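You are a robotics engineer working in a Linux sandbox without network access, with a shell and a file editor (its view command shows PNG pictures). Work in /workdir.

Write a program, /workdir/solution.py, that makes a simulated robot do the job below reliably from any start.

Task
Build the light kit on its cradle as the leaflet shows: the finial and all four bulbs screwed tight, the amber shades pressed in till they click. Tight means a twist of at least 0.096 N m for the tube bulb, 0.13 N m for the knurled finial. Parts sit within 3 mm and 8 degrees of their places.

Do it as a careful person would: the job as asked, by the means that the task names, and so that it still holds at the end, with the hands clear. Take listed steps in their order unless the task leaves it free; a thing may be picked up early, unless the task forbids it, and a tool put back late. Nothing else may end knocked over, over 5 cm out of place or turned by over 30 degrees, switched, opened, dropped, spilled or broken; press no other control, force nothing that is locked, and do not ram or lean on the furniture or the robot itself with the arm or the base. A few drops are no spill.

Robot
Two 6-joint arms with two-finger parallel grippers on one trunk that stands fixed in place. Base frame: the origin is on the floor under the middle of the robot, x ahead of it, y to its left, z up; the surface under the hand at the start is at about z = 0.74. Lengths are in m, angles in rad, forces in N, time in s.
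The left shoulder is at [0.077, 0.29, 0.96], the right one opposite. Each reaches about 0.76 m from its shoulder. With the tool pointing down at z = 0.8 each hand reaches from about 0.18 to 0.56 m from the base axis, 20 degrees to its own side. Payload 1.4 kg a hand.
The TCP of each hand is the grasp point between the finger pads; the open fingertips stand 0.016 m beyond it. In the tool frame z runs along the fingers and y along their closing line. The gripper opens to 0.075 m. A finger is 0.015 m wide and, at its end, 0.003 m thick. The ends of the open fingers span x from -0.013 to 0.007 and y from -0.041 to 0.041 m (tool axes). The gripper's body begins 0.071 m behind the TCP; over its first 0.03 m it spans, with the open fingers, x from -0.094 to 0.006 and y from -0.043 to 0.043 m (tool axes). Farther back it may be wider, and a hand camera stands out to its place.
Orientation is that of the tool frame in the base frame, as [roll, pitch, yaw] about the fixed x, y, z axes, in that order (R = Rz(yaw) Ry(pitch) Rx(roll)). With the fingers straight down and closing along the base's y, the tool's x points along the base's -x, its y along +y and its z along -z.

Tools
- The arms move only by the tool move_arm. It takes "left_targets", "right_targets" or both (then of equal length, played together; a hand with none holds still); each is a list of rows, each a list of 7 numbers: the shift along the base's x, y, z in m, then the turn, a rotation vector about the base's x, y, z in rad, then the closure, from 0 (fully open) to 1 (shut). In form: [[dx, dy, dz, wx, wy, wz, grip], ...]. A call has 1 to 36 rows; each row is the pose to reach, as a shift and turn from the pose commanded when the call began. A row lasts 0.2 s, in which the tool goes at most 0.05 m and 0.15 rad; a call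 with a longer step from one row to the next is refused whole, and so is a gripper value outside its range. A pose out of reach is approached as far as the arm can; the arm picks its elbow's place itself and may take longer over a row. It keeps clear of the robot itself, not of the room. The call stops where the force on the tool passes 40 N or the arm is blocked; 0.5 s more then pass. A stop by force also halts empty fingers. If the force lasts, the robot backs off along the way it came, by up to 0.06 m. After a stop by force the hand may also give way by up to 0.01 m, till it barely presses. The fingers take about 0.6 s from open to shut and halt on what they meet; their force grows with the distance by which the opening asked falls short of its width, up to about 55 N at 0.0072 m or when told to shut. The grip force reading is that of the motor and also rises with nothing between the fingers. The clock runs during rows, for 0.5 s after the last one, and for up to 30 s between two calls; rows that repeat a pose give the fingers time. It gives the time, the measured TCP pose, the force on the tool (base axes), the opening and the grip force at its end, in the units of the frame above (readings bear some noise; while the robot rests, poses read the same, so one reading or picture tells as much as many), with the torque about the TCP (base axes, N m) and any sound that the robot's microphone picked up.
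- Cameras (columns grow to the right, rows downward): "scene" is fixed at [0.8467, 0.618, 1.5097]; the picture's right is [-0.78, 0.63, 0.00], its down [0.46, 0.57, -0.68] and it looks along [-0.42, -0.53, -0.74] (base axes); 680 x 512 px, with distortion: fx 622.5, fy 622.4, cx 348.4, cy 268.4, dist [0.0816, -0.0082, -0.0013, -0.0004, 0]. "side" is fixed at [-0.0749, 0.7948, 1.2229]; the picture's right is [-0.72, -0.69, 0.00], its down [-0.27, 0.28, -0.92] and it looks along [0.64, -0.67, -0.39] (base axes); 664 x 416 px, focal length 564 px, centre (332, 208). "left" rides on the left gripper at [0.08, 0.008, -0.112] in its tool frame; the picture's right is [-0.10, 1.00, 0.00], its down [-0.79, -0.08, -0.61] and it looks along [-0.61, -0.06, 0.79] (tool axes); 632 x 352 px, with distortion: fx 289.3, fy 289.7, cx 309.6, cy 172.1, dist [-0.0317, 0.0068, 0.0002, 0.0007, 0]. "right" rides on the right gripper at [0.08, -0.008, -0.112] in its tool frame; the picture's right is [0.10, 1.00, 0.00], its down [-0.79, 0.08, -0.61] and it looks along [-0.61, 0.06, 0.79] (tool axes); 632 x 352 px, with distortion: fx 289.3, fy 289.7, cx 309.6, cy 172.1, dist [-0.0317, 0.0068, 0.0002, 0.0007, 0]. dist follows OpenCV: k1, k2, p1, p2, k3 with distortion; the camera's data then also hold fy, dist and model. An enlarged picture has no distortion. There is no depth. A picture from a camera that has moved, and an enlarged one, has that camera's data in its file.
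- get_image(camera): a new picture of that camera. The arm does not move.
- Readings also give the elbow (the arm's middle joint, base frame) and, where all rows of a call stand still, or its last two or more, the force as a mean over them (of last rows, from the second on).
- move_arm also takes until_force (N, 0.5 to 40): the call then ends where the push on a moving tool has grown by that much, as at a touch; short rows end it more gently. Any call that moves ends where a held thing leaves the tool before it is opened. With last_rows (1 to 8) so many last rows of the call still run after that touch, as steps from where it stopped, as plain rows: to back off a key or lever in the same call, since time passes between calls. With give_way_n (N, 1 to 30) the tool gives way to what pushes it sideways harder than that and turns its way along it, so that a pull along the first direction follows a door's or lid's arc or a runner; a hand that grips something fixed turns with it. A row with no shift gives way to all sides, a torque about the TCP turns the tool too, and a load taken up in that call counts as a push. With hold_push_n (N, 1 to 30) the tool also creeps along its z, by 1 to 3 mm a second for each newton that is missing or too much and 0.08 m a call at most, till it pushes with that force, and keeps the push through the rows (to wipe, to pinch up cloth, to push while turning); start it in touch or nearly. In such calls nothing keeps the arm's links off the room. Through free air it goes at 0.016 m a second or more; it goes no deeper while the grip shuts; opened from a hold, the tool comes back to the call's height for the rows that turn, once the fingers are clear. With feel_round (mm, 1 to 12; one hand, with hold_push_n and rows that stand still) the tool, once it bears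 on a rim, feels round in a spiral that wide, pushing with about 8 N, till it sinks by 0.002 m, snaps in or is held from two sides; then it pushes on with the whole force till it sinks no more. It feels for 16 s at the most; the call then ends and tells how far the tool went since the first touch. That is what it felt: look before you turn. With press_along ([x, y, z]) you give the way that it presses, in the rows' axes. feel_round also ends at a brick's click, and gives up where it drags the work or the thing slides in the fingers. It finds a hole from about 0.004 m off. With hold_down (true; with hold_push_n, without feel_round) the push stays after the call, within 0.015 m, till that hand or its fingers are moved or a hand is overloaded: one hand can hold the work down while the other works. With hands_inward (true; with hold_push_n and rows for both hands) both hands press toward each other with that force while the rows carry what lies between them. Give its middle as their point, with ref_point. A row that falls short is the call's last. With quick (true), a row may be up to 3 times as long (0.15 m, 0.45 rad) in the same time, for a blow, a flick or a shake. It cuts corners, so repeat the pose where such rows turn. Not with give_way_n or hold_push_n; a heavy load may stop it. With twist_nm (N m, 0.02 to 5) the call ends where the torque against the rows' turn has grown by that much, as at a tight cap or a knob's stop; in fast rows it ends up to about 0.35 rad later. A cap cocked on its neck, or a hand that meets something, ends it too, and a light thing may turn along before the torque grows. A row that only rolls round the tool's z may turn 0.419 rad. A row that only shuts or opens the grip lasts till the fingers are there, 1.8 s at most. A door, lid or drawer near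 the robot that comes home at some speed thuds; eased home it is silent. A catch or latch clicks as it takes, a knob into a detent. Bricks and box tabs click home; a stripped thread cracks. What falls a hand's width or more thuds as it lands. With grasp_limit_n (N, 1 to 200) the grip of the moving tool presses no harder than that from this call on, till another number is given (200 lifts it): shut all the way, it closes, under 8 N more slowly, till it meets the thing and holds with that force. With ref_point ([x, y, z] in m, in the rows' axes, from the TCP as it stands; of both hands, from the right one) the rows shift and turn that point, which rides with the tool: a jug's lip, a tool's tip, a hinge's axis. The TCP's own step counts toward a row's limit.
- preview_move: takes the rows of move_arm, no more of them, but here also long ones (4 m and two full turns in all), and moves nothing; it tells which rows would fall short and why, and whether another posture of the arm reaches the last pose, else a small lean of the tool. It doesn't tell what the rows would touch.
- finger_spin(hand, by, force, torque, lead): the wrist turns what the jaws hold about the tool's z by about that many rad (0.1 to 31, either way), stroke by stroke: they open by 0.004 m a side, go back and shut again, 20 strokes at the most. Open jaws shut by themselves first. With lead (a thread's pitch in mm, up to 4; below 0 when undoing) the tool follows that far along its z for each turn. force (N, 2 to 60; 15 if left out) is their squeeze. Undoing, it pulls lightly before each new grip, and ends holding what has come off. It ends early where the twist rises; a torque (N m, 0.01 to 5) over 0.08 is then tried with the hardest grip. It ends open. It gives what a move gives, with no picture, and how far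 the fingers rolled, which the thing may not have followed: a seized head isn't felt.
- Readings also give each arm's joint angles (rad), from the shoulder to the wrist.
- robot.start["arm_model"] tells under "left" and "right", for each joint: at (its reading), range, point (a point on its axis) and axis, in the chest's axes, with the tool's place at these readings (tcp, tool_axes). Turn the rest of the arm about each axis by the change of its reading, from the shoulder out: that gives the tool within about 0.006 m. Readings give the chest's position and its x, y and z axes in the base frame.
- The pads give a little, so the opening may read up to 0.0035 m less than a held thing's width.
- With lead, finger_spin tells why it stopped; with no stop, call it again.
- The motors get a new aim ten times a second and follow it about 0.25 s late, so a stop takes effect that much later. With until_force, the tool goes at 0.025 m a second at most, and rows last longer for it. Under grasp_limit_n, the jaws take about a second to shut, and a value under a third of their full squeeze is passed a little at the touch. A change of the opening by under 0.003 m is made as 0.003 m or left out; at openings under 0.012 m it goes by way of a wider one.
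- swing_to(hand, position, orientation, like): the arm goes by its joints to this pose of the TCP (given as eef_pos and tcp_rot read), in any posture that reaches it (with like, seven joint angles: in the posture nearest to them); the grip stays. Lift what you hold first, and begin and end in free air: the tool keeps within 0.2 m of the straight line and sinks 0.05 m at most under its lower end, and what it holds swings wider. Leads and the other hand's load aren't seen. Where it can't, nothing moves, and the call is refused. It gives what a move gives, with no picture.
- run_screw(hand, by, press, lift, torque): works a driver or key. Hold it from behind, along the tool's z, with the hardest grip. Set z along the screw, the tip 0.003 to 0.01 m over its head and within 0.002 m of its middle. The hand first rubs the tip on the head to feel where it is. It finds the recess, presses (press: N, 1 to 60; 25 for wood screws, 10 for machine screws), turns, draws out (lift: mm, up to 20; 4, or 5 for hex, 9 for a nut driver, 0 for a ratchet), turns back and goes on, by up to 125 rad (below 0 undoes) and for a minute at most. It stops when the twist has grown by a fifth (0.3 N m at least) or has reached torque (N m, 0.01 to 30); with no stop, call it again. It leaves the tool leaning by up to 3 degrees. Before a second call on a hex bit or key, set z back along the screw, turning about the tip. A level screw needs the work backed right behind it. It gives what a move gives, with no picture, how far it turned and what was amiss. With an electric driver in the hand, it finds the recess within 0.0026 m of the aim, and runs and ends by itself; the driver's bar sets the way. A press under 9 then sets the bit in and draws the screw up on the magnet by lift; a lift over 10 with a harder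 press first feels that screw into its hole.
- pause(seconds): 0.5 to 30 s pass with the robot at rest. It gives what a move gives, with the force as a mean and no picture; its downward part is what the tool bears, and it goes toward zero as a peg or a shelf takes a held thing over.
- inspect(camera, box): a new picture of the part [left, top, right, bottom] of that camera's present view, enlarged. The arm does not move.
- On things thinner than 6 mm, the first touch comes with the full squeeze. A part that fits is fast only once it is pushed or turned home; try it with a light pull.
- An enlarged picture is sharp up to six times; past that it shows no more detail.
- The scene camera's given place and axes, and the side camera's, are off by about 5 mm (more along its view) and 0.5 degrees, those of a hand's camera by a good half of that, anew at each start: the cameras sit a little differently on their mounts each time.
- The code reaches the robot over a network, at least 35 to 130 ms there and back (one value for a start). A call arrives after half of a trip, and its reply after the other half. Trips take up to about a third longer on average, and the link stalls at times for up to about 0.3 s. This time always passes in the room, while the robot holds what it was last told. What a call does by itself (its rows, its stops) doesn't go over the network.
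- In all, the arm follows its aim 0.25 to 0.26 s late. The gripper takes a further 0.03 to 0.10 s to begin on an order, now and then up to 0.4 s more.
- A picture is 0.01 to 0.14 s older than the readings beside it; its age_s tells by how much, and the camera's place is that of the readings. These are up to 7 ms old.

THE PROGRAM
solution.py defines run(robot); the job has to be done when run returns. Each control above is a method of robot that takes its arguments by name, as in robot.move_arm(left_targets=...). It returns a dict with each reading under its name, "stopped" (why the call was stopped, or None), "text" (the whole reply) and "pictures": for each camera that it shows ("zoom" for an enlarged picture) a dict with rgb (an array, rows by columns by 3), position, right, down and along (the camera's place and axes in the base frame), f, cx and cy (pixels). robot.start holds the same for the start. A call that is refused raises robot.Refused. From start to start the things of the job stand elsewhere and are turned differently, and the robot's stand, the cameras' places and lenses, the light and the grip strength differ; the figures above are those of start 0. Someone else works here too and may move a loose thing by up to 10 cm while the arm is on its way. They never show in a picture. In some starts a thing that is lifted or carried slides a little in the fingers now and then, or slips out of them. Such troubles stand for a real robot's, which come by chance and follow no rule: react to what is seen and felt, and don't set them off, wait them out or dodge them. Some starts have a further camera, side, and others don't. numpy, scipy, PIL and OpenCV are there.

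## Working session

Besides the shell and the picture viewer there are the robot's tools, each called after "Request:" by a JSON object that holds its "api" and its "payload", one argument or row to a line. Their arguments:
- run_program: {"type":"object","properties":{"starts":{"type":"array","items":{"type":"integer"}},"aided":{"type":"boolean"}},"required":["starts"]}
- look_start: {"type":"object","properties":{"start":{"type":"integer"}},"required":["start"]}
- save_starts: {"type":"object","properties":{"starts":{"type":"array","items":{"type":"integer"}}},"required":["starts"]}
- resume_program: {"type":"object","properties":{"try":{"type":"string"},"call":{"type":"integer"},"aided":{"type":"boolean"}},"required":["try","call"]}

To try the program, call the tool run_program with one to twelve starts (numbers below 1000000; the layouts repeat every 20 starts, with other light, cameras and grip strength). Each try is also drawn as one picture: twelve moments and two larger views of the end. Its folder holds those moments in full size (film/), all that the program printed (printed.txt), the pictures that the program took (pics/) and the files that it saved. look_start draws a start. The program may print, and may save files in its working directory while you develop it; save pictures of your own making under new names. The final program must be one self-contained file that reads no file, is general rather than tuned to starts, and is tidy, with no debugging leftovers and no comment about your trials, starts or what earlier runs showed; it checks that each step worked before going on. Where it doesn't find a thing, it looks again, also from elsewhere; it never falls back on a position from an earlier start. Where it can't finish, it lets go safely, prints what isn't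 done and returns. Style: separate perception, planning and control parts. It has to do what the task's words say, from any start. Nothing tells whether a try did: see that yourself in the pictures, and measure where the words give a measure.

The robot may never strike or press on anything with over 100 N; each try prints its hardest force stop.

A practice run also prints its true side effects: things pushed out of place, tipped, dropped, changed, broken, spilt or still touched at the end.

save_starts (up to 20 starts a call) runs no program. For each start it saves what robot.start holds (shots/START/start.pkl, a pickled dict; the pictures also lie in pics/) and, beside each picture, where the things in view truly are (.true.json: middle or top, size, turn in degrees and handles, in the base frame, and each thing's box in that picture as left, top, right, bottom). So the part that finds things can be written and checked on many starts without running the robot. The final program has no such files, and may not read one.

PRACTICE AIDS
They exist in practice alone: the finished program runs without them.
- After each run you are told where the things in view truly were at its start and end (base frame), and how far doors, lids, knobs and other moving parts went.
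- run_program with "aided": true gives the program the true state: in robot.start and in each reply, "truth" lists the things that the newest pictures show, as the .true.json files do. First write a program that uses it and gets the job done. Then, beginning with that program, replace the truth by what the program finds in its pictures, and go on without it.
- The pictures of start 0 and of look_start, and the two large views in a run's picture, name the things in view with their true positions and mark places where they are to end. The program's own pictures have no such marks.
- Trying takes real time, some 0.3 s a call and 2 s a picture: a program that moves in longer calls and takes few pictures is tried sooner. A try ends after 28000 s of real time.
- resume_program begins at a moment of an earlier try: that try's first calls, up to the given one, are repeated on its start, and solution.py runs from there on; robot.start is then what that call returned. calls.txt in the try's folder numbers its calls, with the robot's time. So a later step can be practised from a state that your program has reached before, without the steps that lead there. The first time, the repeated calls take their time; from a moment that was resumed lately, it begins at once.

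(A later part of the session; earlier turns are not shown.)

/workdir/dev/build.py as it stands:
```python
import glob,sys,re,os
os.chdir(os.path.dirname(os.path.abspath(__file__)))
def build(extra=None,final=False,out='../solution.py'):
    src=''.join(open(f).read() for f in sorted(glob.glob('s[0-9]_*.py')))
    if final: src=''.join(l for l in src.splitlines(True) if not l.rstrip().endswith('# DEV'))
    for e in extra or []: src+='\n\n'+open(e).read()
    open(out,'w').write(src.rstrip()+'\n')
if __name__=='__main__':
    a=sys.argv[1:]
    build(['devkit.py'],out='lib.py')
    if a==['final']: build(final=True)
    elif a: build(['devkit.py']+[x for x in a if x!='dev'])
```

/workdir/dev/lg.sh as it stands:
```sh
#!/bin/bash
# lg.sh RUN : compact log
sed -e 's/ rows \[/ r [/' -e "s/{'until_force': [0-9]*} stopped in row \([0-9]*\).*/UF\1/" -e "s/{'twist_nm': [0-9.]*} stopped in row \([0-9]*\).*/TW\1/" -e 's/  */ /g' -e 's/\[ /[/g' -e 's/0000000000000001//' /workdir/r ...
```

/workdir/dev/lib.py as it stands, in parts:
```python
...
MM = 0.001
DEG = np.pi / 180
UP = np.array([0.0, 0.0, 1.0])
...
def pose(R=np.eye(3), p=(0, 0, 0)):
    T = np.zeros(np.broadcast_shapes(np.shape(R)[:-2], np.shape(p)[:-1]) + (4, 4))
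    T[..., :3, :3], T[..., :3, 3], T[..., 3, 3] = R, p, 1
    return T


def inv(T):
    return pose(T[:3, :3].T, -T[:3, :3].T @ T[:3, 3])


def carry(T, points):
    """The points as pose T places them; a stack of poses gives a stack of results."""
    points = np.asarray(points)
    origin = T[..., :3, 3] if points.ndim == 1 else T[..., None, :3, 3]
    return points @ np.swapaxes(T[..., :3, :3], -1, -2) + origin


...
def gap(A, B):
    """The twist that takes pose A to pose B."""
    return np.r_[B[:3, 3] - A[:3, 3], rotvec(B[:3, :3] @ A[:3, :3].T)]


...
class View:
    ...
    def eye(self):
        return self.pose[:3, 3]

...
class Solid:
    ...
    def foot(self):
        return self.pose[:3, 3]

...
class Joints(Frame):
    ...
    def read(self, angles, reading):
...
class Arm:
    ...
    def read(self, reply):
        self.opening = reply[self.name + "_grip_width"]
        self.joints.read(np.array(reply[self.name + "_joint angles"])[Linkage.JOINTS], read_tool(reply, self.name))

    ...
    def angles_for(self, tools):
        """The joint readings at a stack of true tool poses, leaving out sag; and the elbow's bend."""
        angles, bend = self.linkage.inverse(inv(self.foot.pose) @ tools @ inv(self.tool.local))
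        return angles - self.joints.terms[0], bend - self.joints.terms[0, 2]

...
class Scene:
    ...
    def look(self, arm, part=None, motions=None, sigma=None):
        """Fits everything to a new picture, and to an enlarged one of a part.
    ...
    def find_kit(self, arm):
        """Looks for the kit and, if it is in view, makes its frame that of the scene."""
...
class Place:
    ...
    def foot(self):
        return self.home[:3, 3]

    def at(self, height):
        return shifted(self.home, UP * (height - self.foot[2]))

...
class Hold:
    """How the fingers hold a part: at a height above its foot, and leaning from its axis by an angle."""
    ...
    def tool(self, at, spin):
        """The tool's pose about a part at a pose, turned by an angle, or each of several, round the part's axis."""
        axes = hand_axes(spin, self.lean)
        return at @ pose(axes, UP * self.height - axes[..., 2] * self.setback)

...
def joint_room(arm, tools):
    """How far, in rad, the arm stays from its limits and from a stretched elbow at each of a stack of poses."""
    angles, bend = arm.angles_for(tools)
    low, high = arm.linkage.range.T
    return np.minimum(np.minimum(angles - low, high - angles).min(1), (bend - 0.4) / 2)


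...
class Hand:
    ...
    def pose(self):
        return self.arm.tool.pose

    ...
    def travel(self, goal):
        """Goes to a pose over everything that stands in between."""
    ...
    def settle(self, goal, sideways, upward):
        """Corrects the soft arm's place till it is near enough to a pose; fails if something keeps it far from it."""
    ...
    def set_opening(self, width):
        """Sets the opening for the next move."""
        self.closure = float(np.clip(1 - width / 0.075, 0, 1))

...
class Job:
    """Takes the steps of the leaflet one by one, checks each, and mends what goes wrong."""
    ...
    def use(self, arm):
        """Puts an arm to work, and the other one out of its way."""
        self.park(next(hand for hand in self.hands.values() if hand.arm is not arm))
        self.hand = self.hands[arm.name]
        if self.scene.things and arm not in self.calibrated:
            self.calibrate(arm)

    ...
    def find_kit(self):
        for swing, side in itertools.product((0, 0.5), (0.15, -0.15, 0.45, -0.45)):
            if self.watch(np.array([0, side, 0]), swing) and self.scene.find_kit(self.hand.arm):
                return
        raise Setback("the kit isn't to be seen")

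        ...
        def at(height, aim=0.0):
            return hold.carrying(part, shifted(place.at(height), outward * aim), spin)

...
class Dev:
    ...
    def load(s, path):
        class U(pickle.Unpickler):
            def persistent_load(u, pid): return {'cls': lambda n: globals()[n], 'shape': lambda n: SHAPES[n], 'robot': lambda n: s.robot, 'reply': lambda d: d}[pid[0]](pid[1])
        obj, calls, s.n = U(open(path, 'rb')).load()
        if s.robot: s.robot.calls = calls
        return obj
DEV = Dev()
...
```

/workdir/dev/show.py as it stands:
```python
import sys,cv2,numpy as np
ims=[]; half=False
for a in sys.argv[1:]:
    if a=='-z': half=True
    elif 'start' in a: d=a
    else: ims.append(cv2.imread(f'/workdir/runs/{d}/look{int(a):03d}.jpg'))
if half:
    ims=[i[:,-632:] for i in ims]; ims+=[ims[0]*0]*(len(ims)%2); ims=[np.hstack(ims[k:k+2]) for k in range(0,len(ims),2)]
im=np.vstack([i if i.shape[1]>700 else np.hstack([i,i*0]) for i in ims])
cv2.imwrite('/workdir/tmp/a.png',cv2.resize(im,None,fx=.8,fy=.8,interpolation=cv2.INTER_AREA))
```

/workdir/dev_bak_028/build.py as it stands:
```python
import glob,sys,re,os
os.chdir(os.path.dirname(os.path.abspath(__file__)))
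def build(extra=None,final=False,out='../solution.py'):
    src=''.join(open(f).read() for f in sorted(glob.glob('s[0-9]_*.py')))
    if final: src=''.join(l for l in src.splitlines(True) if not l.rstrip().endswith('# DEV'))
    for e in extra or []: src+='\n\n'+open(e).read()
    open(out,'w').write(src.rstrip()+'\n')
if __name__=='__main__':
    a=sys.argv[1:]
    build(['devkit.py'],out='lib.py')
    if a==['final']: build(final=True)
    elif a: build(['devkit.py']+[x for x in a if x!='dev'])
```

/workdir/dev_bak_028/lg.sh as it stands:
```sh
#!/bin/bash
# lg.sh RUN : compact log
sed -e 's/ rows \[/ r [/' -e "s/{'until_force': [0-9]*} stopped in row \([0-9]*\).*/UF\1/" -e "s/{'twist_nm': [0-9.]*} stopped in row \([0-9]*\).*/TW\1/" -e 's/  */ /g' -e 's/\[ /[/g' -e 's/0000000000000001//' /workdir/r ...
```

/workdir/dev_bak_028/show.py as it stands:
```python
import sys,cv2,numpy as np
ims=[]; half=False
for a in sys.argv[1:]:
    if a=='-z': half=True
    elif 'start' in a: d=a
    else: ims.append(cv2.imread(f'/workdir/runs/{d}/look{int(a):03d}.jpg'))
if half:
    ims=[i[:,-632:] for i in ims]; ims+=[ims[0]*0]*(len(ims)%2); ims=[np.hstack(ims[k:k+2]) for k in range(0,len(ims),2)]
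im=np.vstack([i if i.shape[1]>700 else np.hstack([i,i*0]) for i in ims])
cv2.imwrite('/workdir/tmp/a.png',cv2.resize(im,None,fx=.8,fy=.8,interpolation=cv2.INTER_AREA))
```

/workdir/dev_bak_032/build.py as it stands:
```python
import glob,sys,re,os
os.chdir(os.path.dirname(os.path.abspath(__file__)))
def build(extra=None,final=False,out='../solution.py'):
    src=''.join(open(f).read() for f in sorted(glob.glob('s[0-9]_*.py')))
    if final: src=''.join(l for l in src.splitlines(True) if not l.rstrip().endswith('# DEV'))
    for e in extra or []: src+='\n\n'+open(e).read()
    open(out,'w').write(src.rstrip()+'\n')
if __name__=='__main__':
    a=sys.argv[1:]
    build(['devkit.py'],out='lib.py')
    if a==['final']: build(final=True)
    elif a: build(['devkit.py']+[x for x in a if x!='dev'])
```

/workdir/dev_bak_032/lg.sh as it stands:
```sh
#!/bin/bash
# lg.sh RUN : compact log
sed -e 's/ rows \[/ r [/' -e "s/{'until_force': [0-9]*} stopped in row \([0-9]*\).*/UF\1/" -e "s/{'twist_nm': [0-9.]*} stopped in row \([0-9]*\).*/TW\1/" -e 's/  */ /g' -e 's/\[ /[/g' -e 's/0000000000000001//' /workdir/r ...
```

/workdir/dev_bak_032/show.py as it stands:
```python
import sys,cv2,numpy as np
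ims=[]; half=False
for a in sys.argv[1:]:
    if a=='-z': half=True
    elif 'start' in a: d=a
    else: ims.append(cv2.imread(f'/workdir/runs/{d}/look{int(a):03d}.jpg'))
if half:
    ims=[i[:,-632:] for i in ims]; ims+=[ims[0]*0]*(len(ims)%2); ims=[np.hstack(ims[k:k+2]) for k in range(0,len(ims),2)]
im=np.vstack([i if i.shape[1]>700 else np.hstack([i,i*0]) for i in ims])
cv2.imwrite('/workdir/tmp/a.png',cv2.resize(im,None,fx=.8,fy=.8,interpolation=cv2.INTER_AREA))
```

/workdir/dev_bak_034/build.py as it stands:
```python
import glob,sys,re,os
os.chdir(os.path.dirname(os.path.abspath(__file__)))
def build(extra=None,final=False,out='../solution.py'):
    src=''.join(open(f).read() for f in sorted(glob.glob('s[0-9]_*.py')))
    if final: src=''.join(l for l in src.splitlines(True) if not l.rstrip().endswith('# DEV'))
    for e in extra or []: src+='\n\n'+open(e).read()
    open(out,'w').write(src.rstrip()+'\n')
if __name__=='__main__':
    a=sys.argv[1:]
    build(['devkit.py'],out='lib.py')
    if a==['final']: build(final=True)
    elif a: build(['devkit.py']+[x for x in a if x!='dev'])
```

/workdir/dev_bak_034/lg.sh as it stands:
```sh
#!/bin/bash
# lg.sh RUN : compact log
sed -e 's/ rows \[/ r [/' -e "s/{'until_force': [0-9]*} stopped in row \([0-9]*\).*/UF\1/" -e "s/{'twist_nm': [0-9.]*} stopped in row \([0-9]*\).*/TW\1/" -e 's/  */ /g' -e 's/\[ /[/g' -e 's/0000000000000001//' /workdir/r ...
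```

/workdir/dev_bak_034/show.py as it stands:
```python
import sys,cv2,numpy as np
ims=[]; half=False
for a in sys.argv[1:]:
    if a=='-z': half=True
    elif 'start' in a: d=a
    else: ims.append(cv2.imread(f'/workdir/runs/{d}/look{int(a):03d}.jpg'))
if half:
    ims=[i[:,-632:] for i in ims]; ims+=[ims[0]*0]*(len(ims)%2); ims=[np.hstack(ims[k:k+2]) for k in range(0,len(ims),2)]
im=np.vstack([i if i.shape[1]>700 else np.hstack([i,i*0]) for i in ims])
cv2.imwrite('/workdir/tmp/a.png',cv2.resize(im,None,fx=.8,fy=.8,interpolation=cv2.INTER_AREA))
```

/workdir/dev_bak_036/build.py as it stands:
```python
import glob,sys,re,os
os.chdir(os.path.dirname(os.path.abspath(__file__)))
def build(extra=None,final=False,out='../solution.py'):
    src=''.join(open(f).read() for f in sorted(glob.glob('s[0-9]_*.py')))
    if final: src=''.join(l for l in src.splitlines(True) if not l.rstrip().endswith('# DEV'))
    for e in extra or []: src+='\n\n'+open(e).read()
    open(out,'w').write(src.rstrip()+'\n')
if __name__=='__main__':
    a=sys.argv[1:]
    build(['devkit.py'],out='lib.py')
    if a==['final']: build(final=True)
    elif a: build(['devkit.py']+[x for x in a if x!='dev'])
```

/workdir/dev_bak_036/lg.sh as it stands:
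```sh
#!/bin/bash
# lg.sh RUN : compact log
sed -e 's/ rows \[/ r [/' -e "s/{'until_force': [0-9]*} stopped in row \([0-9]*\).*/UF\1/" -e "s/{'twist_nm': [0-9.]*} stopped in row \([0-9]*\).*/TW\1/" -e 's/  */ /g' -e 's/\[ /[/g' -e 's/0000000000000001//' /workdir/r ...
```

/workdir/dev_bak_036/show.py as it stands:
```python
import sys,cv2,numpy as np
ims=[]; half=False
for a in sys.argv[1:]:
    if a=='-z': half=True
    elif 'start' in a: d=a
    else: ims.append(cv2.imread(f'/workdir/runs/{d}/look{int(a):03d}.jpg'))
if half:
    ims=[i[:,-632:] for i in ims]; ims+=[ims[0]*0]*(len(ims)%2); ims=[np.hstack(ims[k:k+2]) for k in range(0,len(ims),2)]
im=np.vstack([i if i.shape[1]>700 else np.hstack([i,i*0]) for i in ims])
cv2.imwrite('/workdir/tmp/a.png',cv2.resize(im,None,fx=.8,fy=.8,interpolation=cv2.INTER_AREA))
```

View /workdir/tmp/a.png

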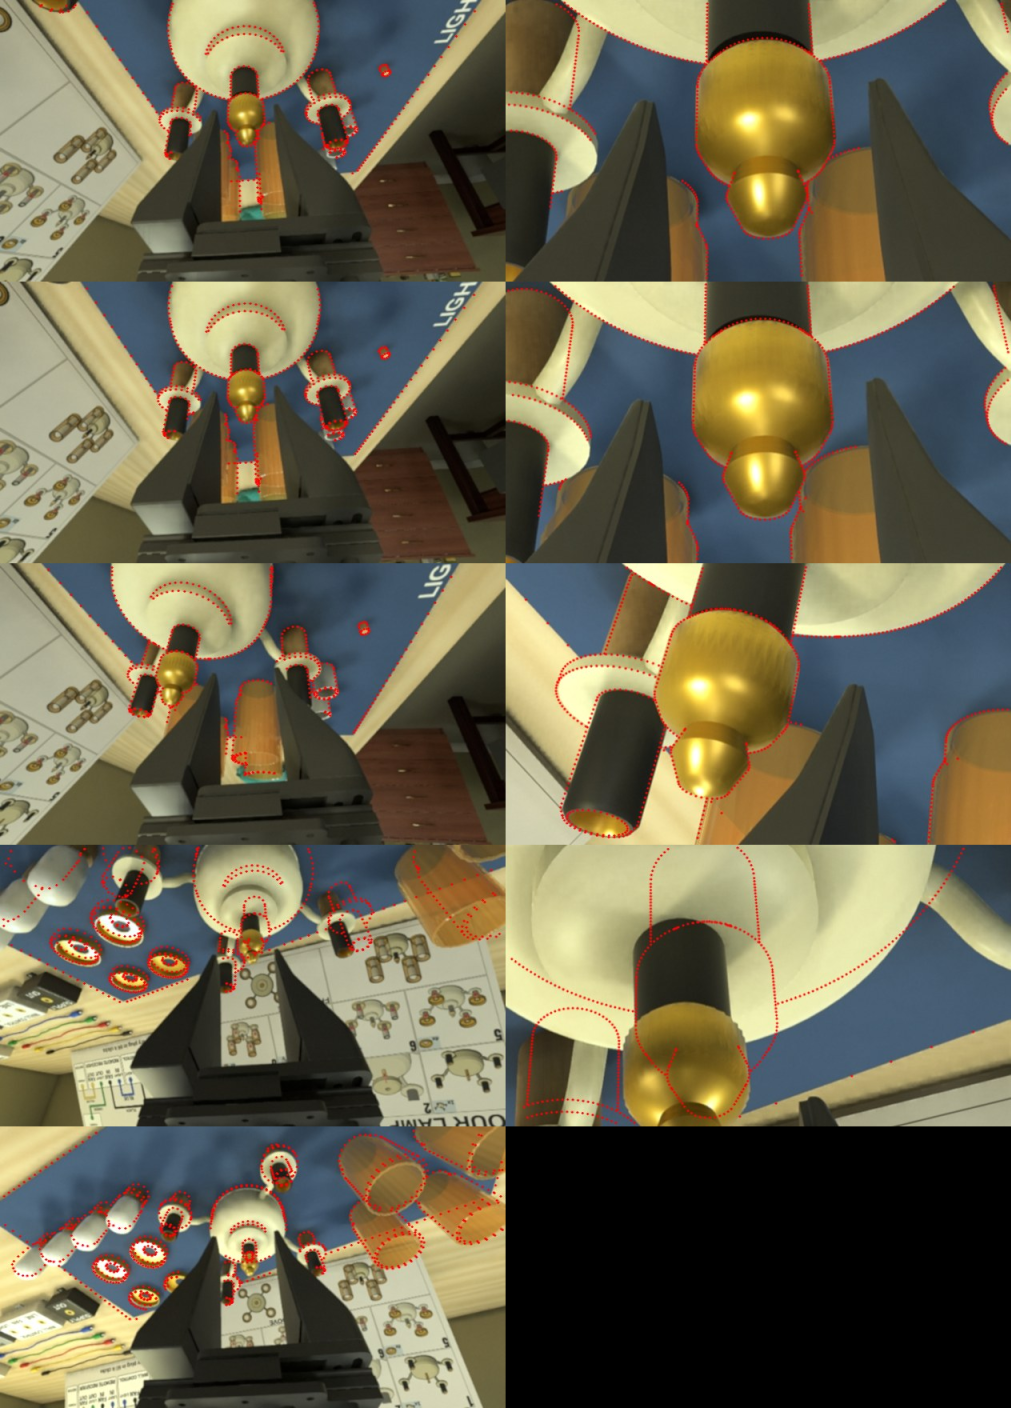

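```bash
cd /workdir/dev && python3 build.py && ls ../runs/036_start97/*.pkl | head -5; cat > t82.py <<'E'
from lib import *
import json,glob
DEV.robot=None
np.set_printoptions(precision=3,suppress=True,linewidth=150)
for f in sorted(glob.glob('../runs/036_start97/ck*.pkl'))[1:3]:
    job=DEV.load(f); arm=job.scene.arms['left']; print(f)
    print(arm.linkage.range.T); print('terms',arm.joints.terms[:2]); print('now',arm.joints.angles, 'tool',gap(np.eye(4),arm.tool.local), 'foot',gap(np.eye(4),arm.foot.local))
    h=Hold('finial',9*MM,20*DEG)
    for yaw in (90,80,-100,-110,-115,-120,-125,-130):
        T=h.tool(pose(p=UP*.0885),yaw*DEG)
        print(yaw,*arm.angles_for(T[None]), joint_room(arm,T[None]))
E
python3 t82.py; cat cfg.py; sed -n 1,60p devkit.py
```

```text
../runs/036_start97/ck0083.pkl
../runs/036_start97/ck0109.pkl
../runs/036_start97/ck0260.pkl
../runs/036_start97/ck0266.pkl
../runs/036_start97/ck0282.pkl
../runs/036_start97/ck0109.pkl
[[-2.583 -1.536  0.035 -1.536  0.035 -2.059]
 [ 3.019  2.059  3.054  1.536  3.107  2.059]]
terms [[-0.002  0.001  0.003  0.063 -0.043  0.038]
 [ 0.     0.001  0.     0.01   0.031  0.   ]]
now [ 0.319  0.681  1.419  0.632  1.595 -0.134] tool [ 0.001 -0.003 -0.     0.    -0.001 -0.074] foot [ 0.019  0.001 -0.003  0.005 -0.01   0.002]
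90 [[0.36  0.959 0.894 1.357 1.931 1.839]] [0.654] [0.127]
80 [[0.362 0.915 0.973 1.262 1.948 1.657]] [0.733] [0.167]
-100 [[ 0.286  0.845  1.1    1.097  1.26  -1.564]] [0.86] [0.23]
-110 [[ 0.286  0.886  1.028  1.193  1.259 -1.75 ]] [0.788] [0.194]
-115 [[ 0.286  0.907  0.99   1.241  1.262 -1.843]] [0.75] [0.175]
-120 [[ 0.287  0.928  0.951  1.289  1.268 -1.935]] [0.711] [0.125]
-125 [[ 0.288  0.95   0.911  1.336  1.277 -2.026]] [0.671] [0.034]
-130 [[ 0.289  0.973  0.871  1.383  1.288 -2.116]] [0.631] [-0.057]
../runs/036_start97/ck0260.pkl
[[-2.583 -1.536  0.035 -1.536  0.035 -2.059]
 [ 3.019  2.059  3.054  1.536  3.107  2.059]]
terms [[-0.002  0.001  0.007  0.058 -0.046  0.039]
 [ 0.     0.001  0.001  0.009  0.022  0.   ]]
now [0.36  1.025 0.757 1.422 1.937 1.845] tool [ 0.001 -0.003  0.    -0.002  0.001 -0.071] foot [ 0.017  0.003 -0.004  0.003 -0.017  0.001]
90 [[0.363 1.032 0.76  1.425 1.936 1.843]] [0.52] [0.06]
80 [[0.365 0.979 0.857 1.321 1.953 1.662]] [0.617] [0.108]
-100 [[ 0.289  0.903  0.996  1.151  1.262 -1.559]] [0.756] [0.178]
-110 [[ 0.289  0.949  0.913  1.252  1.26  -1.746]] [0.673] [0.137]
-115 [[ 0.289  0.973  0.868  1.304  1.264 -1.838]] [0.628] [0.114]
-120 [[ 0.29   0.999  0.822  1.357  1.27  -1.93 ]] [0.581] [0.091]
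-125 [[ 0.291  1.025  0.772  1.409  1.279 -2.021]] [0.532] [0.038]
-130 [[ 0.292  1.053  0.721  1.462  1.29  -2.112]] [0.481] [-0.052]
def work(self):
    self.find_kit(); self.find_parts(self.todo[0])
    for t in self.scene.things[6:]: DEV.tell('T',t)
    sc=Scene.__new__(Scene); sc.belief=Belief(); sc.things=[]; nom=nominal(sc); worst=0
    for t in self.scene.things[6:]:
        worst=max(worst,min(norm(t.foot-n.foot) for n in nom[t.kind]))
    print('things',len(self.scene.things),'worst %.1f'%(worst*1000),self.scene.missing())
Job.work=work
import pickle, os, sys, time, json
np.set_printoptions(precision=2, suppress=True, linewidth=170)
class Proxy:
    def __init__(s, robot): s._r = robot; s.start = robot.start; s.Refused = robot.Refused; s.calls = 0; s.truth = dict(robot.start).get('truth'); s.time = robot.start['time']
    def __getattr__(s, name):
        f = getattr(s._r, name)
        def call(**kw):
            r = f(**kw); s.calls += 1
            if r.get('truth') is not None: s.truth = r['truth']
            s.time = r.get('time', s.time)
            return r
        return call
class Dev:
    robot = None; n = 0; verbose = 1; images = True; log = []
    def wrap(s, robot): s.robot = Proxy(robot); return s.robot
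    def say(s, *a, **k): print('[%d %.0fs]' % (s.robot.calls, s.robot.time), *a, flush=True, **k)
    stop_after = None; resume = None
    skip = False
    def missing(s, job):
        s.say('missing', job.scene.missing())
        if s.skip:
            for kind in job.scene.missing():
                print('Setback SKIP', kind); s.robot.get_image(camera='scene')
                PARTS[kind] -= 1; job.todo.remove([p for p in job.todo if p.kind == kind][-1])
            if s.skip == job.todo[0].name: pass
    def lifted(s, job): pass
    def setback(s, job): s.robot.get_image(camera='scene'); s.save(job, 'setback')
    def enough(s, job): return s.stop_after and s.stop_after not in [p.name for p in job.todo]
    def plan(s, part, goal, p): s.say('PLAN', s.describe(part, goal, p))
    def describe(s, part, goal, p):
        ends = [p.hold.tool(T, spin) for T, spin in ((part.pose, p.take_spin), (goal.home, p.put_spin))]
        return '%s %s %s%s c%.2f h%.0f l%.0f b%.0f %s %s' % (goal.name + (str((goal.foot * 1000).round()) + str(goal.home[:3, 2].round(1)) if goal.name == 'board' else ''), p.arm.name, (part.foot[:2] * 1000).round(), '' if part.axis[2] > .99 else part.axis.round(2), p.cost, p.hold.height * 1000, p.hold.lean / DEG, p.hold.setback * 1000,
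            ' '.join('%.0f/%.0f' % (yaw_of(T) / DEG, np.arctan2(-T[2, 0], -T[2, 2]) / DEG) for T in ends), (np.array(p.sweep) / DEG).round())
    def run(s, robot):
        robot = s.wrap(robot); out = sys.stdout; sys.stdout = open('log.txt', 'w', buffering=1)
        try:
            if s.resume:
                start = os.getcwd().split('_start')[-1]
                job = s.load(s.resume.replace('#', start))
            else: job = Job(robot)
            job.work()
        except Exception:
            import traceback; print('Setback CRASH', traceback.format_exc())
        finally:
            sys.stdout = out; L = open('log.txt').read().split('\n')
            print('%d calls %.0f s;' % (robot.calls, robot.time), sum(l.startswith('Done') for l in L), 'done;', *[l[8:70] + ';' for l in L if 'Setback' in l and 'injected' not in l][:8], L[-2][:100])
    def looked(s, scene, arm, sights, confirmed, part=None):
        s.n += 1
        allm = np.concatenate([[0.], *confirmed.values()])
        low = ['%s%.2f' % (getattr(b, 'kind', 'tool'), np.mean(m)) for b, m in confirmed.items() if len(m) >= 15 and np.mean(m) < 0.25 and getattr(b, 'kind', '') in PARTS and not b.mounted]
        if s.verbose and (low or s.verbose > 1): s.say('look', s.n, arm.name, '%d pts %.2f' % (len(allm), allm.mean()), *low)
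        with open('looks.pkl', 'ab') as f:
            pickle.dump(dict(n=s.n, arm=arm.name, calls=[g.view.call for g in sights], cam=arm.camera.pose, board=scene.board.pose, things=[(t.kind, t.pose, t.parent is not None, t.support) for t in scene.things], hands=[(a.tool.pose, a.opening) for a in scene.arms.values()], part=scene.things.index(part) if part in scene.things else None), f)
        if not s.images: return
        ims = []
        for g in sights:
            v = g.view; v.pose = g.camera.pose; o = g.predict(v); im = v.rgb.astype(np.uint8).copy()
            for p in o.pixels: cv2.circle(im, tuple(np.round(p * 16).astype(int).tolist()), 14, (255, 0, 0), -1, cv2.LINE_AA, 4)
            ims.append(cv2.resize(im, (632, 352)))
        cv2.imwrite('look%03d.jpg' % s.n, np.hstack(ims)[:, :, ::-1], [cv2.IMWRITE_JPEG_QUALITY, 88])
```

```bash
cd /workdir/dev && cat > cfg_lim.py <<'E'
def work(self):
    self.find_kit(); self.use(self.hand.arm); hand=self.hand; arm=hand.arm
    np.set_printoptions(precision=3,suppress=True)
    h=Hold('finial',9*MM,20*DEG); at=pose(p=UP*.1)
    hand.set_opening(.036)
    for y0,step in ((-100,-3),(70,3)):
        hand.travel(h.tool(at,y0*DEG)); self.scene.look(arm,self.scene.things[0]); hand.settle(h.tool(at,y0*DEG),1*MM,2*MM)
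        hand.shortfall=np.zeros(6)
        for k in range(14):
            T=arm.joints.reading; axis=carry(inv(self.scene.base.pose),at[:3,3])-carry(inv(self.scene.base.pose),hand.pose[:3,3])
            r=self.robot.move_arm(left_targets=[[0,0,0,0,0,step*DEG,hand.closure]]*2); self.scene.read(r)
            hand.shortfall+=np.r_[0,0,0,0,0,step*DEG]-gap(T,arm.joints.reading)
            print(y0+step*(k+1),arm.joints.angles,(hand.shortfall*1000).round(),r['stopped'],r['left_ft_torque'],[l[:140] for l in r['text'].split('\n') if not l.startswith(('left_','right_','time','chest'))])
        r=self.robot.move_arm(left_targets=[[0,0,0,0,0,-step*DEG*k,hand.closure] for k in range(1,15)]); self.scene.read(r)
        print('back',arm.joints.angles)
Job.work=work
E
cd .. && python3 dev/build.py dev cfg_lim.py
```

```text
(no output)
```

Request:
{"api": "run_program", "payload": {
  "starts": [97]
}}

```text
start 97: the program ran to its end; ended at 75 s after 70 calls; force stops 0; side effects: none; picture: runs/037_start97/film.png
truly, at the start (base frame, m): shade cup middle [0.593, -0.02, 0.755], turned -90.0 degrees; socket sleeve middle [0.413, 0.47, 0.766], turned -90.0 degrees; shade cup middle [0.593, -0.11, 0.755], turned -90.0 degrees; socket sleeve middle [0.413, 0.412, 0.766], turned -90.0 degrees; shade cup middle [0.503, -0.02, 0.755], turned -90.0 degrees; socket sleeve middle [0.413, 0.354, 0.766], turned -90.0 degrees; shade cup middle [0.503, -0.11, 0.755], turned -90.0 degrees; socket sleeve middle [0.413, 0.296, 0.766], turned -90.0 degrees; center cap middle [0.383, 0.16, 0.756], turned -90.0 degrees; finial neck middle [0.383, 0.228, 0.76], turned -90.0 degrees; tube bulb middle [0.413, 0.035, 0.79], turned 90.0 degrees; amber shade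 middle [0.593, 0.43, 0.799], turned 90.0 degrees; tube bulb middle [0.413, -0.028, 0.79], turned 90.0 degrees; amber shade middle [0.593, 0.335, 0.799], turned 90.0 degrees; tube bulb middle [0.413, -0.091, 0.79], turned 90.0 degrees; amber shade middle [0.498, 0.43, 0.799], turned 90.0 degrees
truly, at the end (base frame, m): shade cup middle [0.593, -0.02, 0.755], turned -90.0 degrees; socket sleeve middle [0.413, 0.47, 0.766], turned -90.0 degrees; shade cup middle [0.593, -0.11, 0.755], turned -90.0 degrees; socket sleeve middle [0.413, 0.412, 0.766], turned -90.0 degrees; shade cup middle [0.503, -0.02, 0.755], turned -90.0 degrees; socket sleeve middle [0.413, 0.354, 0.766], turned -90.0 degrees; shade cup middle [0.503, -0.11, 0.755], turned -90.0 degrees; socket sleeve middle [0.413, 0.296, 0.766], turned -90.0 degrees; center cap middle [0.383, 0.16, 0.756], turned -90.0 degrees; finial neck middle [0.383, 0.228, 0.76], turned -90.0 degrees; tube bulb middle [0.413, 0.035, 0.79], turned 90.0 degrees; amber shade middle [0.593, 0.43, 0.799], turned 90.0 degrees; tube bulb middle [0.413, -0.028, 0.79], turned 90.0 degrees; amber shade middle [0.593, 0.335, 0.799], turned 90.0 degrees; tube bulb middle [0.413, -0.091, 0.79], turned 90.0 degrees; amber shade middle [0.498, 0.43, 0.799], turned 90.0 degrees
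70 calls 75 s; 0 done; back [0.335 0.805 1.127 1.07  1.925 1.264]
```

```bash
cd /workdir && cat runs/037_start97/log.txt | cut -c1-260
```

```text
[3 6s] kit 0.41111141281983377 0.3130703155652386 [0.54 0.14 0.75] [ 0.  0. -6.]
[24 23s] mount [-2.11  0.79  2.52 -3.75 -3.91  1.26]
-103 [ 0.288  0.831  1.049  1.155  1.251 -1.616] [ 1.  2. -2.  2.  4. -5.] None [0.0, 0.0, 0.0] ["left joints allow a turn about the tool's z of: [0.349, -1.222]"]
-106 [ 0.286  0.838  1.025  1.187  1.248 -1.669] [ -0.   1.  -5.   1.  11. -10.] None [-0.03, -0.02, 0.02] ["left joints allow a turn about the tool's z of: [0.349, -1.047]"]
-109 [ 0.284  0.846  1.016  1.21   1.244 -1.731] [ 1.  1. -3. -1.  6. -3.] None [-0.01, 0.0, 0.04] ["left joints allow a turn about the tool's z of: [0.175, -0.873]"]
-112 [ 0.284  0.852  1.004  1.229  1.244 -1.784] [ 1.  1. -4. -3. 11. -8.] None [0.03, 0.04, 0.0] ["left joints allow a turn about the tool's z of: [0.175, -0.873]"]
-115 [ 0.283  0.876  0.958  1.276  1.241 -1.841] [ 1.  2. -4. -3.  3. -5.] None [0.02, 0.0, 0.01] ["left joints allow a turn about the tool's z of: [0.175, -0.698]"]
-118 [ 0.279  0.894  0.929  1.311  1.236 -1.904] [ 0.  2. -4.  1.  3. -2.] None [0.04, 0.01, 0.04] ["left joints allow a turn about the tool's z of: [0.0, -0.698]"]
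-121 [ 0.279  0.897  0.922  1.325  1.236 -1.955] [ 1.  3. -3.  1.  7. -7.] None [-0.02, 0.04, 0.03] ["left joints allow a turn about the tool's z of: [0.0, -0.524]"]
-124 [ 0.276  0.915  0.892  1.36   1.234 -2.019] [ 1.  2. -3.  4.  4. -1.] None [0.02, -0.01, 0.02] ["left joints allow a turn about the tool's z of: [0.0, -0.524]"]
-127 [ 0.278  0.915  0.89   1.368  1.234 -2.051] [  2.   3.  -3.   4.   7. -23.] None [-0.05, 0.01, 0.01] ["left joints allow a turn about the tool's z of: [0.0, -0.524]"]
-130 [ 0.279  0.918  0.881  1.375  1.239 -2.051] [  2.   4.  -4.  -0.   8. -72.] None [-0.02, -0.01, 0.0] ['left hand out of reach, approached as far as the arm can: row 1 (row 1: joint 6 at its end (1 is at the shoulder); short by 0.001 m and 0.05', "left joi
-133 [ 0.281  0.92   0.878  1.375  1.239 -2.051] [   1.    4.   -4.   -0.   10. -125.] None [0.0, -0.02, 0.0] ['left hand out of reach, approached as far as the arm can: row 1 (row 1: joint 6 at its end (1 is at the shoulder); short by 0.001 m and 0.05', "left
-136 [ 0.283  0.92   0.878  1.375  1.239 -2.051] [   1.    5.   -4.    1.   12. -176.] None [-0.03, 0.02, -0.04] ['left hand out of reach, approached as far as the arm can: row 1 (row 1: joint 6 at its end (1 is at the shoulder); short by 0.001 m and 0.05', "l
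-139 [ 0.284  0.92   0.876  1.375  1.244 -2.051] [   1.    6.   -4.   -4.   11. -225.] None [0.0, 0.0, 0.0] ['left hand out of reach, approached as far as the arm can: row 1 (row 1: joint 6 at its end (1 is at the shoulder); short by 0.001 m and 0.05', "left j
-142 [ 0.286  0.922  0.876  1.375  1.244 -2.051] [   1.    6.   -4.   -4.   11. -275.] None [-0.02, -0.01, 0.01] ['left hand out of reach, approached as far as the arm can: row 1 (row 1: joint 6 at its end (1 is at the shoulder); short by 0.001 m and 0.05', "l
back [ 0.316  0.803  1.107  1.042  1.312 -1.265]
[55 58s] unsettled [ 0.347 -1.461 -0.516 -3.348  0.403 -2.328] [ 2.214  2.471  2.108 -7.188 -4.884 -0.045]
73 [0.36  0.867 0.991 1.23  1.962 1.529] [-1. -1. -0.  5.  4.  1.] None [-0.02, -0.01, 0.0] ["left joints allow a turn about the tool's z of: [1.047, -0.524]"]
76 [0.358 0.881 0.965 1.258 1.962 1.581] [-1. -0. -0. 10.  5.  3.] None [0.01, 0.06, -0.02] ["left joints allow a turn about the tool's z of: [0.873, -0.349]"]
79 [0.358 0.899 0.934 1.295 1.967 1.641] [-2. -2. -1.  5.  7.  2.] None [0.0, 0.01, -0.01] ["left joints allow a turn about the tool's z of: [0.698, -0.349]"]
82 [0.36  0.916 0.902 1.333 1.965 1.7  ] [-1. -1. -0.  5.  5.  1.] None [-0.01, -0.01, -0.05] ["left joints allow a turn about the tool's z of: [0.524, -0.349]"]
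85 [0.36  0.927 0.88  1.36  1.965 1.749] [-2. -1. -1.  7. 10.  7.] None [0.02, 0.02, 0.02] ["left joints allow a turn about the tool's z of: [0.524, -0.175]"]
88 [0.361 0.958 0.826 1.408 1.962 1.808] [-2.  1. -1.  8.  6.  8.] None [0.03, 0.03, -0.01] ["left joints allow a turn about the tool's z of: [0.349, -0.175]"]
91 [0.36  0.974 0.796 1.442 1.958 1.868] [-3. -1. -0.  8. 10.  1.] None [-0.01, -0.02, 0.03] ["left joints allow a turn about the tool's z of: [0.175, -0.175]"]
94 [0.358 0.998 0.754 1.468 1.951 1.922] [-6.  0.  0. 16. 21.  2.] None [-0.02, -0.05, -0.02] ["left joints allow a turn about the tool's z of: [0.175, 0.0]"]
97 [0.361 1.033 0.696 1.464 1.951 1.983] [-18.   6.   3.  31.  67.   2.] None [-0.05, -0.1, 0.03] ["left joints allow a turn about the tool's z of: [0.0, 0.0]"]
100 [0.36  1.025 0.724 1.466 1.944 2.016] [-14.   4.   6.  30.  55.  22.] None [-0.02, -0.09, -0.04] ["left joints allow a turn about the tool's z of: [0.0, 0.0]"]
103 [0.358 1.025 0.724 1.466 1.944 2.016] [-14.   4.   6.  30.  55.  74.] None [-0.01, -0.07, -0.04] ['left hand out of reach, approached as far as the arm can: row 1 (row 1: joint 4, 6 at its end (1 is at the shoulder); short by 0.002 m and 0', "left joints a
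106 [0.354 1.016 0.745 1.468 1.939 2.016] [-10.   1.   6.  33.  42. 119.] None [-0.02, -0.05, -0.05] ["left joints allow a turn about the tool's z of: [0.0, 0.0]"]
109 [0.347 1.012 0.731 1.464 1.93  2.016] [-15.   0.   2.  47.  58. 165.] None [0.04, -0.11, -0.05] ["left joints allow a turn about the tool's z of: [0.0, 0.0]"]
112 [0.344 1.012 0.733 1.464 1.93  2.016] [-15.  -1.   2.  45.  56. 215.] None [-0.05, -0.09, -0.06] ["left joints allow a turn about the tool's z of: [0.0, 0.0]"]
back [0.335 0.805 1.127 1.07  1.925 1.264]
```

```bash
cd /workdir; dev/lg.sh 036_start99 190 | grep -v -e rival -e 'lean ' | sed -n '/Done: far left cup/,$p' | head -110
```

```text
Done: far left cup
[315 453s] PLAN near right cup right [71. -270.] c0.71 h8 l30 b13 20/30 45/30 [0. 95.]
[334 476s] look 79 right 2021 pts 0.76 cup0.01
[334 476s] mount [0.18 -2.61 2.28 -3.65 2.93 1.61]
[337 480s] seen #80 cup [70.7 -270.4 -0. ] tilt [-0.1 0. ] sup 0.75
[341 484s] seen #81 cup [70.9 -270.6 0. ] tilt [-0.1 -0. ] sup 0.60
[341 484s] line [-1.16 -0.21 -3.55 -1.74 7.87 -2.15]
[346 489s] bears [-2.59 -0.97 -3.1 -2.28 12.86 1.61] [-11.07 -0.72 -15.59 -6.79 38.82 9.79]
[347 490s] unsettled [-3.03 0.06 -4.96 1.63 12.32 4.14] [0. 0. 0. 0. 0. 0.]
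[351 493s] look 82 right 1164 pts 0.41 cup0.12
[351 493s] held #82 cup [64.2 -273.5 25.8] tilt [1.8 0.6] sup 0.12
[354 499s] look 83 right 1717 pts 0.49 cup0.14
[357 502s] look 84 right 1921 pts 0.52 cup0.11
[363 508s] unsettled [0.82 0.41 1.32 4.01 -1.93 1.89] [2.65 -0.61 7.82 17.28 -6.56 -0.47]
[363 508s] over #84 cup [-75.1 -74.8 87.5] tilt [0.1 0.2] sup 0.11
[364 510s] r 5 r [-71.62 -70.1 106.6 ] F [0.3 0.2 -0.1] T [0.02 -0.02 -0.03] w 57.4 g 15 UF3
[365 511s] r 5 r [-72.04 -70.13 106.68] F [0.1 -0.5 -0.3] T [0.03 -0.03 -0.01] w 57.4 g 16 UF2
[365 511s] down #84 cup [-69.9 -68.2 84.6] tilt [-1.4 -1.4] sup 0.11
[368 512s] look 85 right 1988 pts 0.52 cup0.12
[371 514s] look 86 right 1937 pts 0.53 cup0.14
[374 518s] over #86 cup [-74.7 -75. 90.8] tilt [-0.2 -0.1] sup 0.14
[375 520s] r 5 r [-71.03 -71.81 106.4 ] F [-0.3 0.1 -0.9] T [0.03 0. 0. ] w 57.4 g 15 UF3
[376 521s] r 5 r [-70.6 -71.95 106.21] F [-1.4 -0.7 -0.5] T [0.03 -0.01 -0.01] w 57.4 g 16 UF2
[376 521s] down #86 cup [-68. -69.9 84.1] tilt [-1.8 -1.8] sup 0.14
[379 522s] look 87 right 1957 pts 0.51 cup0.12
[382 524s] look 88 right 1928 pts 0.52 cup0.13
[383 527s] over #88 cup [-74. -74.4 88.1] tilt [0. 0.1] sup 0.13
[384 528s] r 5 r [-70.67 -71.79 106.34] F [-0.5 0.5 -0.2] T [0.03 0. 0. ] w 57.3 g 16 UF3
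[385 530s] r 5 r [-70.18 -70.35 106.26] F [-1. -1.6 0. ] T [0. -0.02 0.02] w 57.3 g 16 UF3
[385 530s] down #88 cup [-67.3 -68.3 84.1] tilt [-1.9 -1.3] sup 0.13
[388 531s] look 89 right 1987 pts 0.51 cup0.11
[391 533s] look 90 right 1920 pts 0.55 cup0.16
[392 536s] over #90 cup [-76.7 -75.7 89.4] tilt [-0.2 -0.2] sup 0.16
[393 538s] r 5 r [-73.03 -71.65 106.06] F [0.3 -1.5 0.6] T [0. 0. 0.03] w 57.3 g 16 UF4
[394 539s] r 5 r [-70.75 -69.39 106.02] F [0.1 -0.2 -0.1] T [0. 0.01 0. ] w 57.3 g 15 UF3
[394 539s] down #90 cup [-67.1 -66.8 84.1] tilt [-2.9 -2.6] sup 0.16
[397 540s] look 91 right 1910 pts 0.50 cup0.09
[400 543s] look 92 right 1854 pts 0.56 cup0.21
[402 546s] over #92 cup [-73. -73.1 88.7] tilt [-0.1 0.1] sup 0.21
[403 548s] r 5 r [-67.93 -65.81 106.12] F [0.6 0.1 0.4] T [-0.02 -0.03 0.01] w 57.3 g 15 UF4
[404 549s] r 5 r [-67.67 -65.01 106.22] F [1. 1. -0.3] T [0.03 -0.01 0.01] w 57.3 g 15 UF3
[404 549s] down #92 cup [-63.3 -62.5 84.6] tilt [-3.2 -2.9] sup 0.21
Setback: the cup doesn't go down onto the near right cup
[409 554s] look 93 right 1224 pts 0.37 cup0.10
[411 556s] JUMP cup 0.14>0.11 [-1.4 -0.5 0.82 -23.72 65.66 0.43]
[415 560s] over #94 cup [71. -271.4 4.1] tilt [-0.3 0. ] sup 0.31
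[417 562s] down #94 cup [72.1 -270.3 4. ] tilt [-0.7 -0.1] sup 0.31
[426 568s] over #96 cup [69.9 -271. 7. ] tilt [-0.1 -0. ] sup 0.32
[429 571s] r 1 r [69.43 -267.91 23.74] F [-0.9 -1. 1.6] T [-0.03 -0.03 -0.01] w 57.3 g 16 UF1
[429 571s] down #96 cup [75.1 -268.8 3. ] tilt [-1.7 -0.5] sup 0.32
[432 573s] JUMP cup 0.29>0.08 [8. 0. 0. 0. 0. 0.]
[433 573s] seen #97 cup [79.2 -271.1 0.1] tilt [-0.2 0.1] sup 0.75
[433 573s] PLAN near right cup right [79. -271.] c0.78 h8 l30 b13 15/30 45/30 [0. 90.]
[436 577s] seen #98 cup [78.8 -271.5 0. ] tilt [-0.3 0.1] sup 0.74
[440 580s] seen #99 cup [78.9 -271.1 0.1] tilt [-0.2 -0. ] sup 0.56
[440 580s] line [-0.92 0.72 -1.73 5.08 4.35 4.94]
[444 585s] bears [-1.81 0.13 -3.77 0.15 6.56 -1.33] [-7.47 0.83 -16.7 -0.47 28.97 -3. ]
[445 585s] unsettled [-2.4 0.01 -4.53 1.77 6.83 -0.14] [0. 0. 0. 0. 0. 0.]
[449 589s] look 100 right 1021 pts 0.38 cup0.15
[449 589s] held #100 cup [73.4 -273.8 25.6] tilt [1.2 0.9] sup 0.15
[452 594s] look 101 right 1735 pts 0.50 cup0.12
[455 597s] look 102 right 1912 pts 0.54 cup0.12
[456 599s] over #102 cup [-74.1 -73.4 88.7] tilt [-0.2 -0.2] sup 0.12
[457 601s] r 5 r [-74.33 -73.89 107.47] F [0.2 -0.8 0.2] T [0.01 0.04 -0.01] w 56.6 g 16 UF3
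[458 602s] r 5 r [-75.34 -75.31 107.28] F [-0.6 -1.7 -0.7] T [0.01 0.01 0.02] w 56.6 g 16 UF3
[458 602s] down #102 cup [-72.9 -73.1 83.5] tilt [-0.5 -0.4] sup 0.12
[461 603s] look 103 right 1953 pts 0.54 cup0.13
[465 606s] look 104 right 1910 pts 0.56 cup0.15
[466 609s] over #104 cup [-76.2 -75.2 89.9] tilt [-0. 0.1] sup 0.15
[467 611s] r 5 r [-73.52 -72.87 107.03] F [-0.6 0.1 0. ] T [-0.01 -0.01 0.01] w 56.6 g 16 UF3
[468 612s] r 5 r [-73.52 -72.59 107.02] F [-0.7 0.6 0.3] T [0.01 0. 0.01] w 56.6 g 16 UF2
[468 612s] down #104 cup [-70.3 -69.8 83.8] tilt [-1.9 -1.5] sup 0.15
[471 613s] look 105 right 1915 pts 0.55 cup0.16
[473 613s] look 106 right 1915 pts 0.56 cup0.17
[475 618s] over #106 cup [-74.5 -74.3 86.5] tilt [0.2 0.1] sup 0.17
[476 619s] r 5 r [-71.41 -71.45 107.19] F [0. 0.2 0.5] T [-0.04 -0.02 -0.01] w 56.6 g 16 UF3
[477 620s] r 5 r [-71.61 -70.72 107.09] F [-2.1 -1.5 -0.5] T [0. -0.02 0. ] w 56.6 g 16 UF2
[477 620s] down #106 cup [-68.1 -67.9 84.1] tilt [-1.7 -1.7] sup 0.17
[480 621s] look 107 right 1971 pts 0.55 cup0.19
[483 624s] look 108 right 1912 pts 0.55 cup0.18
[484 627s] over #108 cup [-76.3 -76. 90.4] tilt [0. 0.1] sup 0.18
[485 628s] r 5 r [-74.14 -72.99 107.26] F [0.2 0.4 -0.6] T [0.01 0.01 -0.02] w 56.6 g 16 UF3
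[486 630s] r 5 r [-75.47 -74.22 108.94] F [-0.6 0.7 -0.8] T [0.04 0.06 0.01] w 56.6 g 16 UF3
[486 630s] down #108 cup [-71.6 -71.7 86.2] tilt [-1.5 -1.4] sup 0.18
[489 631s] look 109 right 1913 pts 0.56 cup0.19
[493 634s] look 110 right 1848 pts 0.56 cup0.20
[494 636s] over #110 cup [-73.5 -73.3 90.3] tilt [0.2 -0.1] sup 0.20
[495 638s] r 5 r [-71.44 -69.3 107.64] F [0.3 0.9 0.9] T [0.01 -0.01 0.02] w 56.5 g 16 UF3
[496 640s] r 5 r [-72.36 -69.49 107.05] F [-0.7 0.4 0.2] T [0. -0.02 0.01] w 56.5 g 16 UF2
[496 640s] down #110 cup [-67.9 -66.8 84.6] tilt [-1.7 -1.8] sup 0.20
Setback: the cup doesn't go down onto the near right cup
[501 644s] look 111 right 1072 pts 0.43 cup0.25
[506 648s] look 112 right 1017 pts 0.35 cup0.23
[509 651s] over #112 cup [79.4 -271.3 4.5] tilt [-0.4 -0. ] sup 0.23
[510 653s] r 1 r [74.68 -269.9 24.8 ] F [-0.9 -0.4 -0.1] T [0. -0.06 0.01] w 56.5 g 16 UF1
[512 654s] down #112 cup [80.8 -270.3 2.8] tilt [-0.7 -0.2] sup 0.23
[515 656s] JUMP cup 0.30>0.12 [6. -3. 0. 0. 0. 0.]
[516 656s] seen #113 cup [84.4 -273.8 0.1] tilt [-0.2 0.3] sup 0.70
[516 656s] PLAN near right cup right [84. -274.] c0.86 h8 l35 b13 20/35 45/35 [5. 95.]
[518 659s] JUMP cup 0.41>0.36 [-2. -1. 0. 0. 0. 0.]
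[519 659s] seen #114 cup [83.7 -273.9 0.2] tilt [0. 0.] sup 0.53
[523 662s] seen #115 cup [84.1 -273.9 0.1] tilt [-0.1 -0.1] sup 0.62
[523 662s] line [0.57 1.07 0.65 6.17 -5.66 -1.16]
[528 668s] bears [-3.51 -0.81 -4.14 -1.43 12.04 3.04] [-14.73 -3.13 -23.84 -5.43 55.21 1.93]
[529 668s] unsettled [-4.66 -0.24 -5.07 1.75 9.95 4.71] [0. 0. 0. 0. 0. 0.]
Setback: the right hand doesn't get to its place
[533 672s] PLAN near right cup right [84. -274.] c0.86 h8 l35 b13 20/35 45/35 [5. 95.]
[536 673s] seen #116 cup [84.4 -274.2 0.1] tilt [-0.1 -0.1] sup 0.74
[539 676s] seen #117 cup [84.5 -274.1 0. ] tilt [-0.1 -0.1] sup 0.64
[539 676s] line [-1.01 -0.39 -7.88 -5.09 11.92 1.05]
```

```bash
cd /workdir && python3 dev/show.py 036_start99 76 77 78 79 81 82; grep -e SURP -e mount runs/036_start99/log.txt
```

```text
[24 25s] mount [-1.72 -0.69  6.37 -1.07  3.31 -0.61]
[230 346s] l 24 rows [ -1.74  -2.85 106.97] F [-0.5  1.1 -1.3] T [ 0.15  0.07 -0.1 ] w 20.4 g 58 {'twist_nm': 0.14} stopped in row 7 (left hand): the torque grew by the amount asked; the commanded pose is now the measured one
[334 476s] mount [ 0.18 -2.61  2.28 -3.65  2.93  1.61]
```

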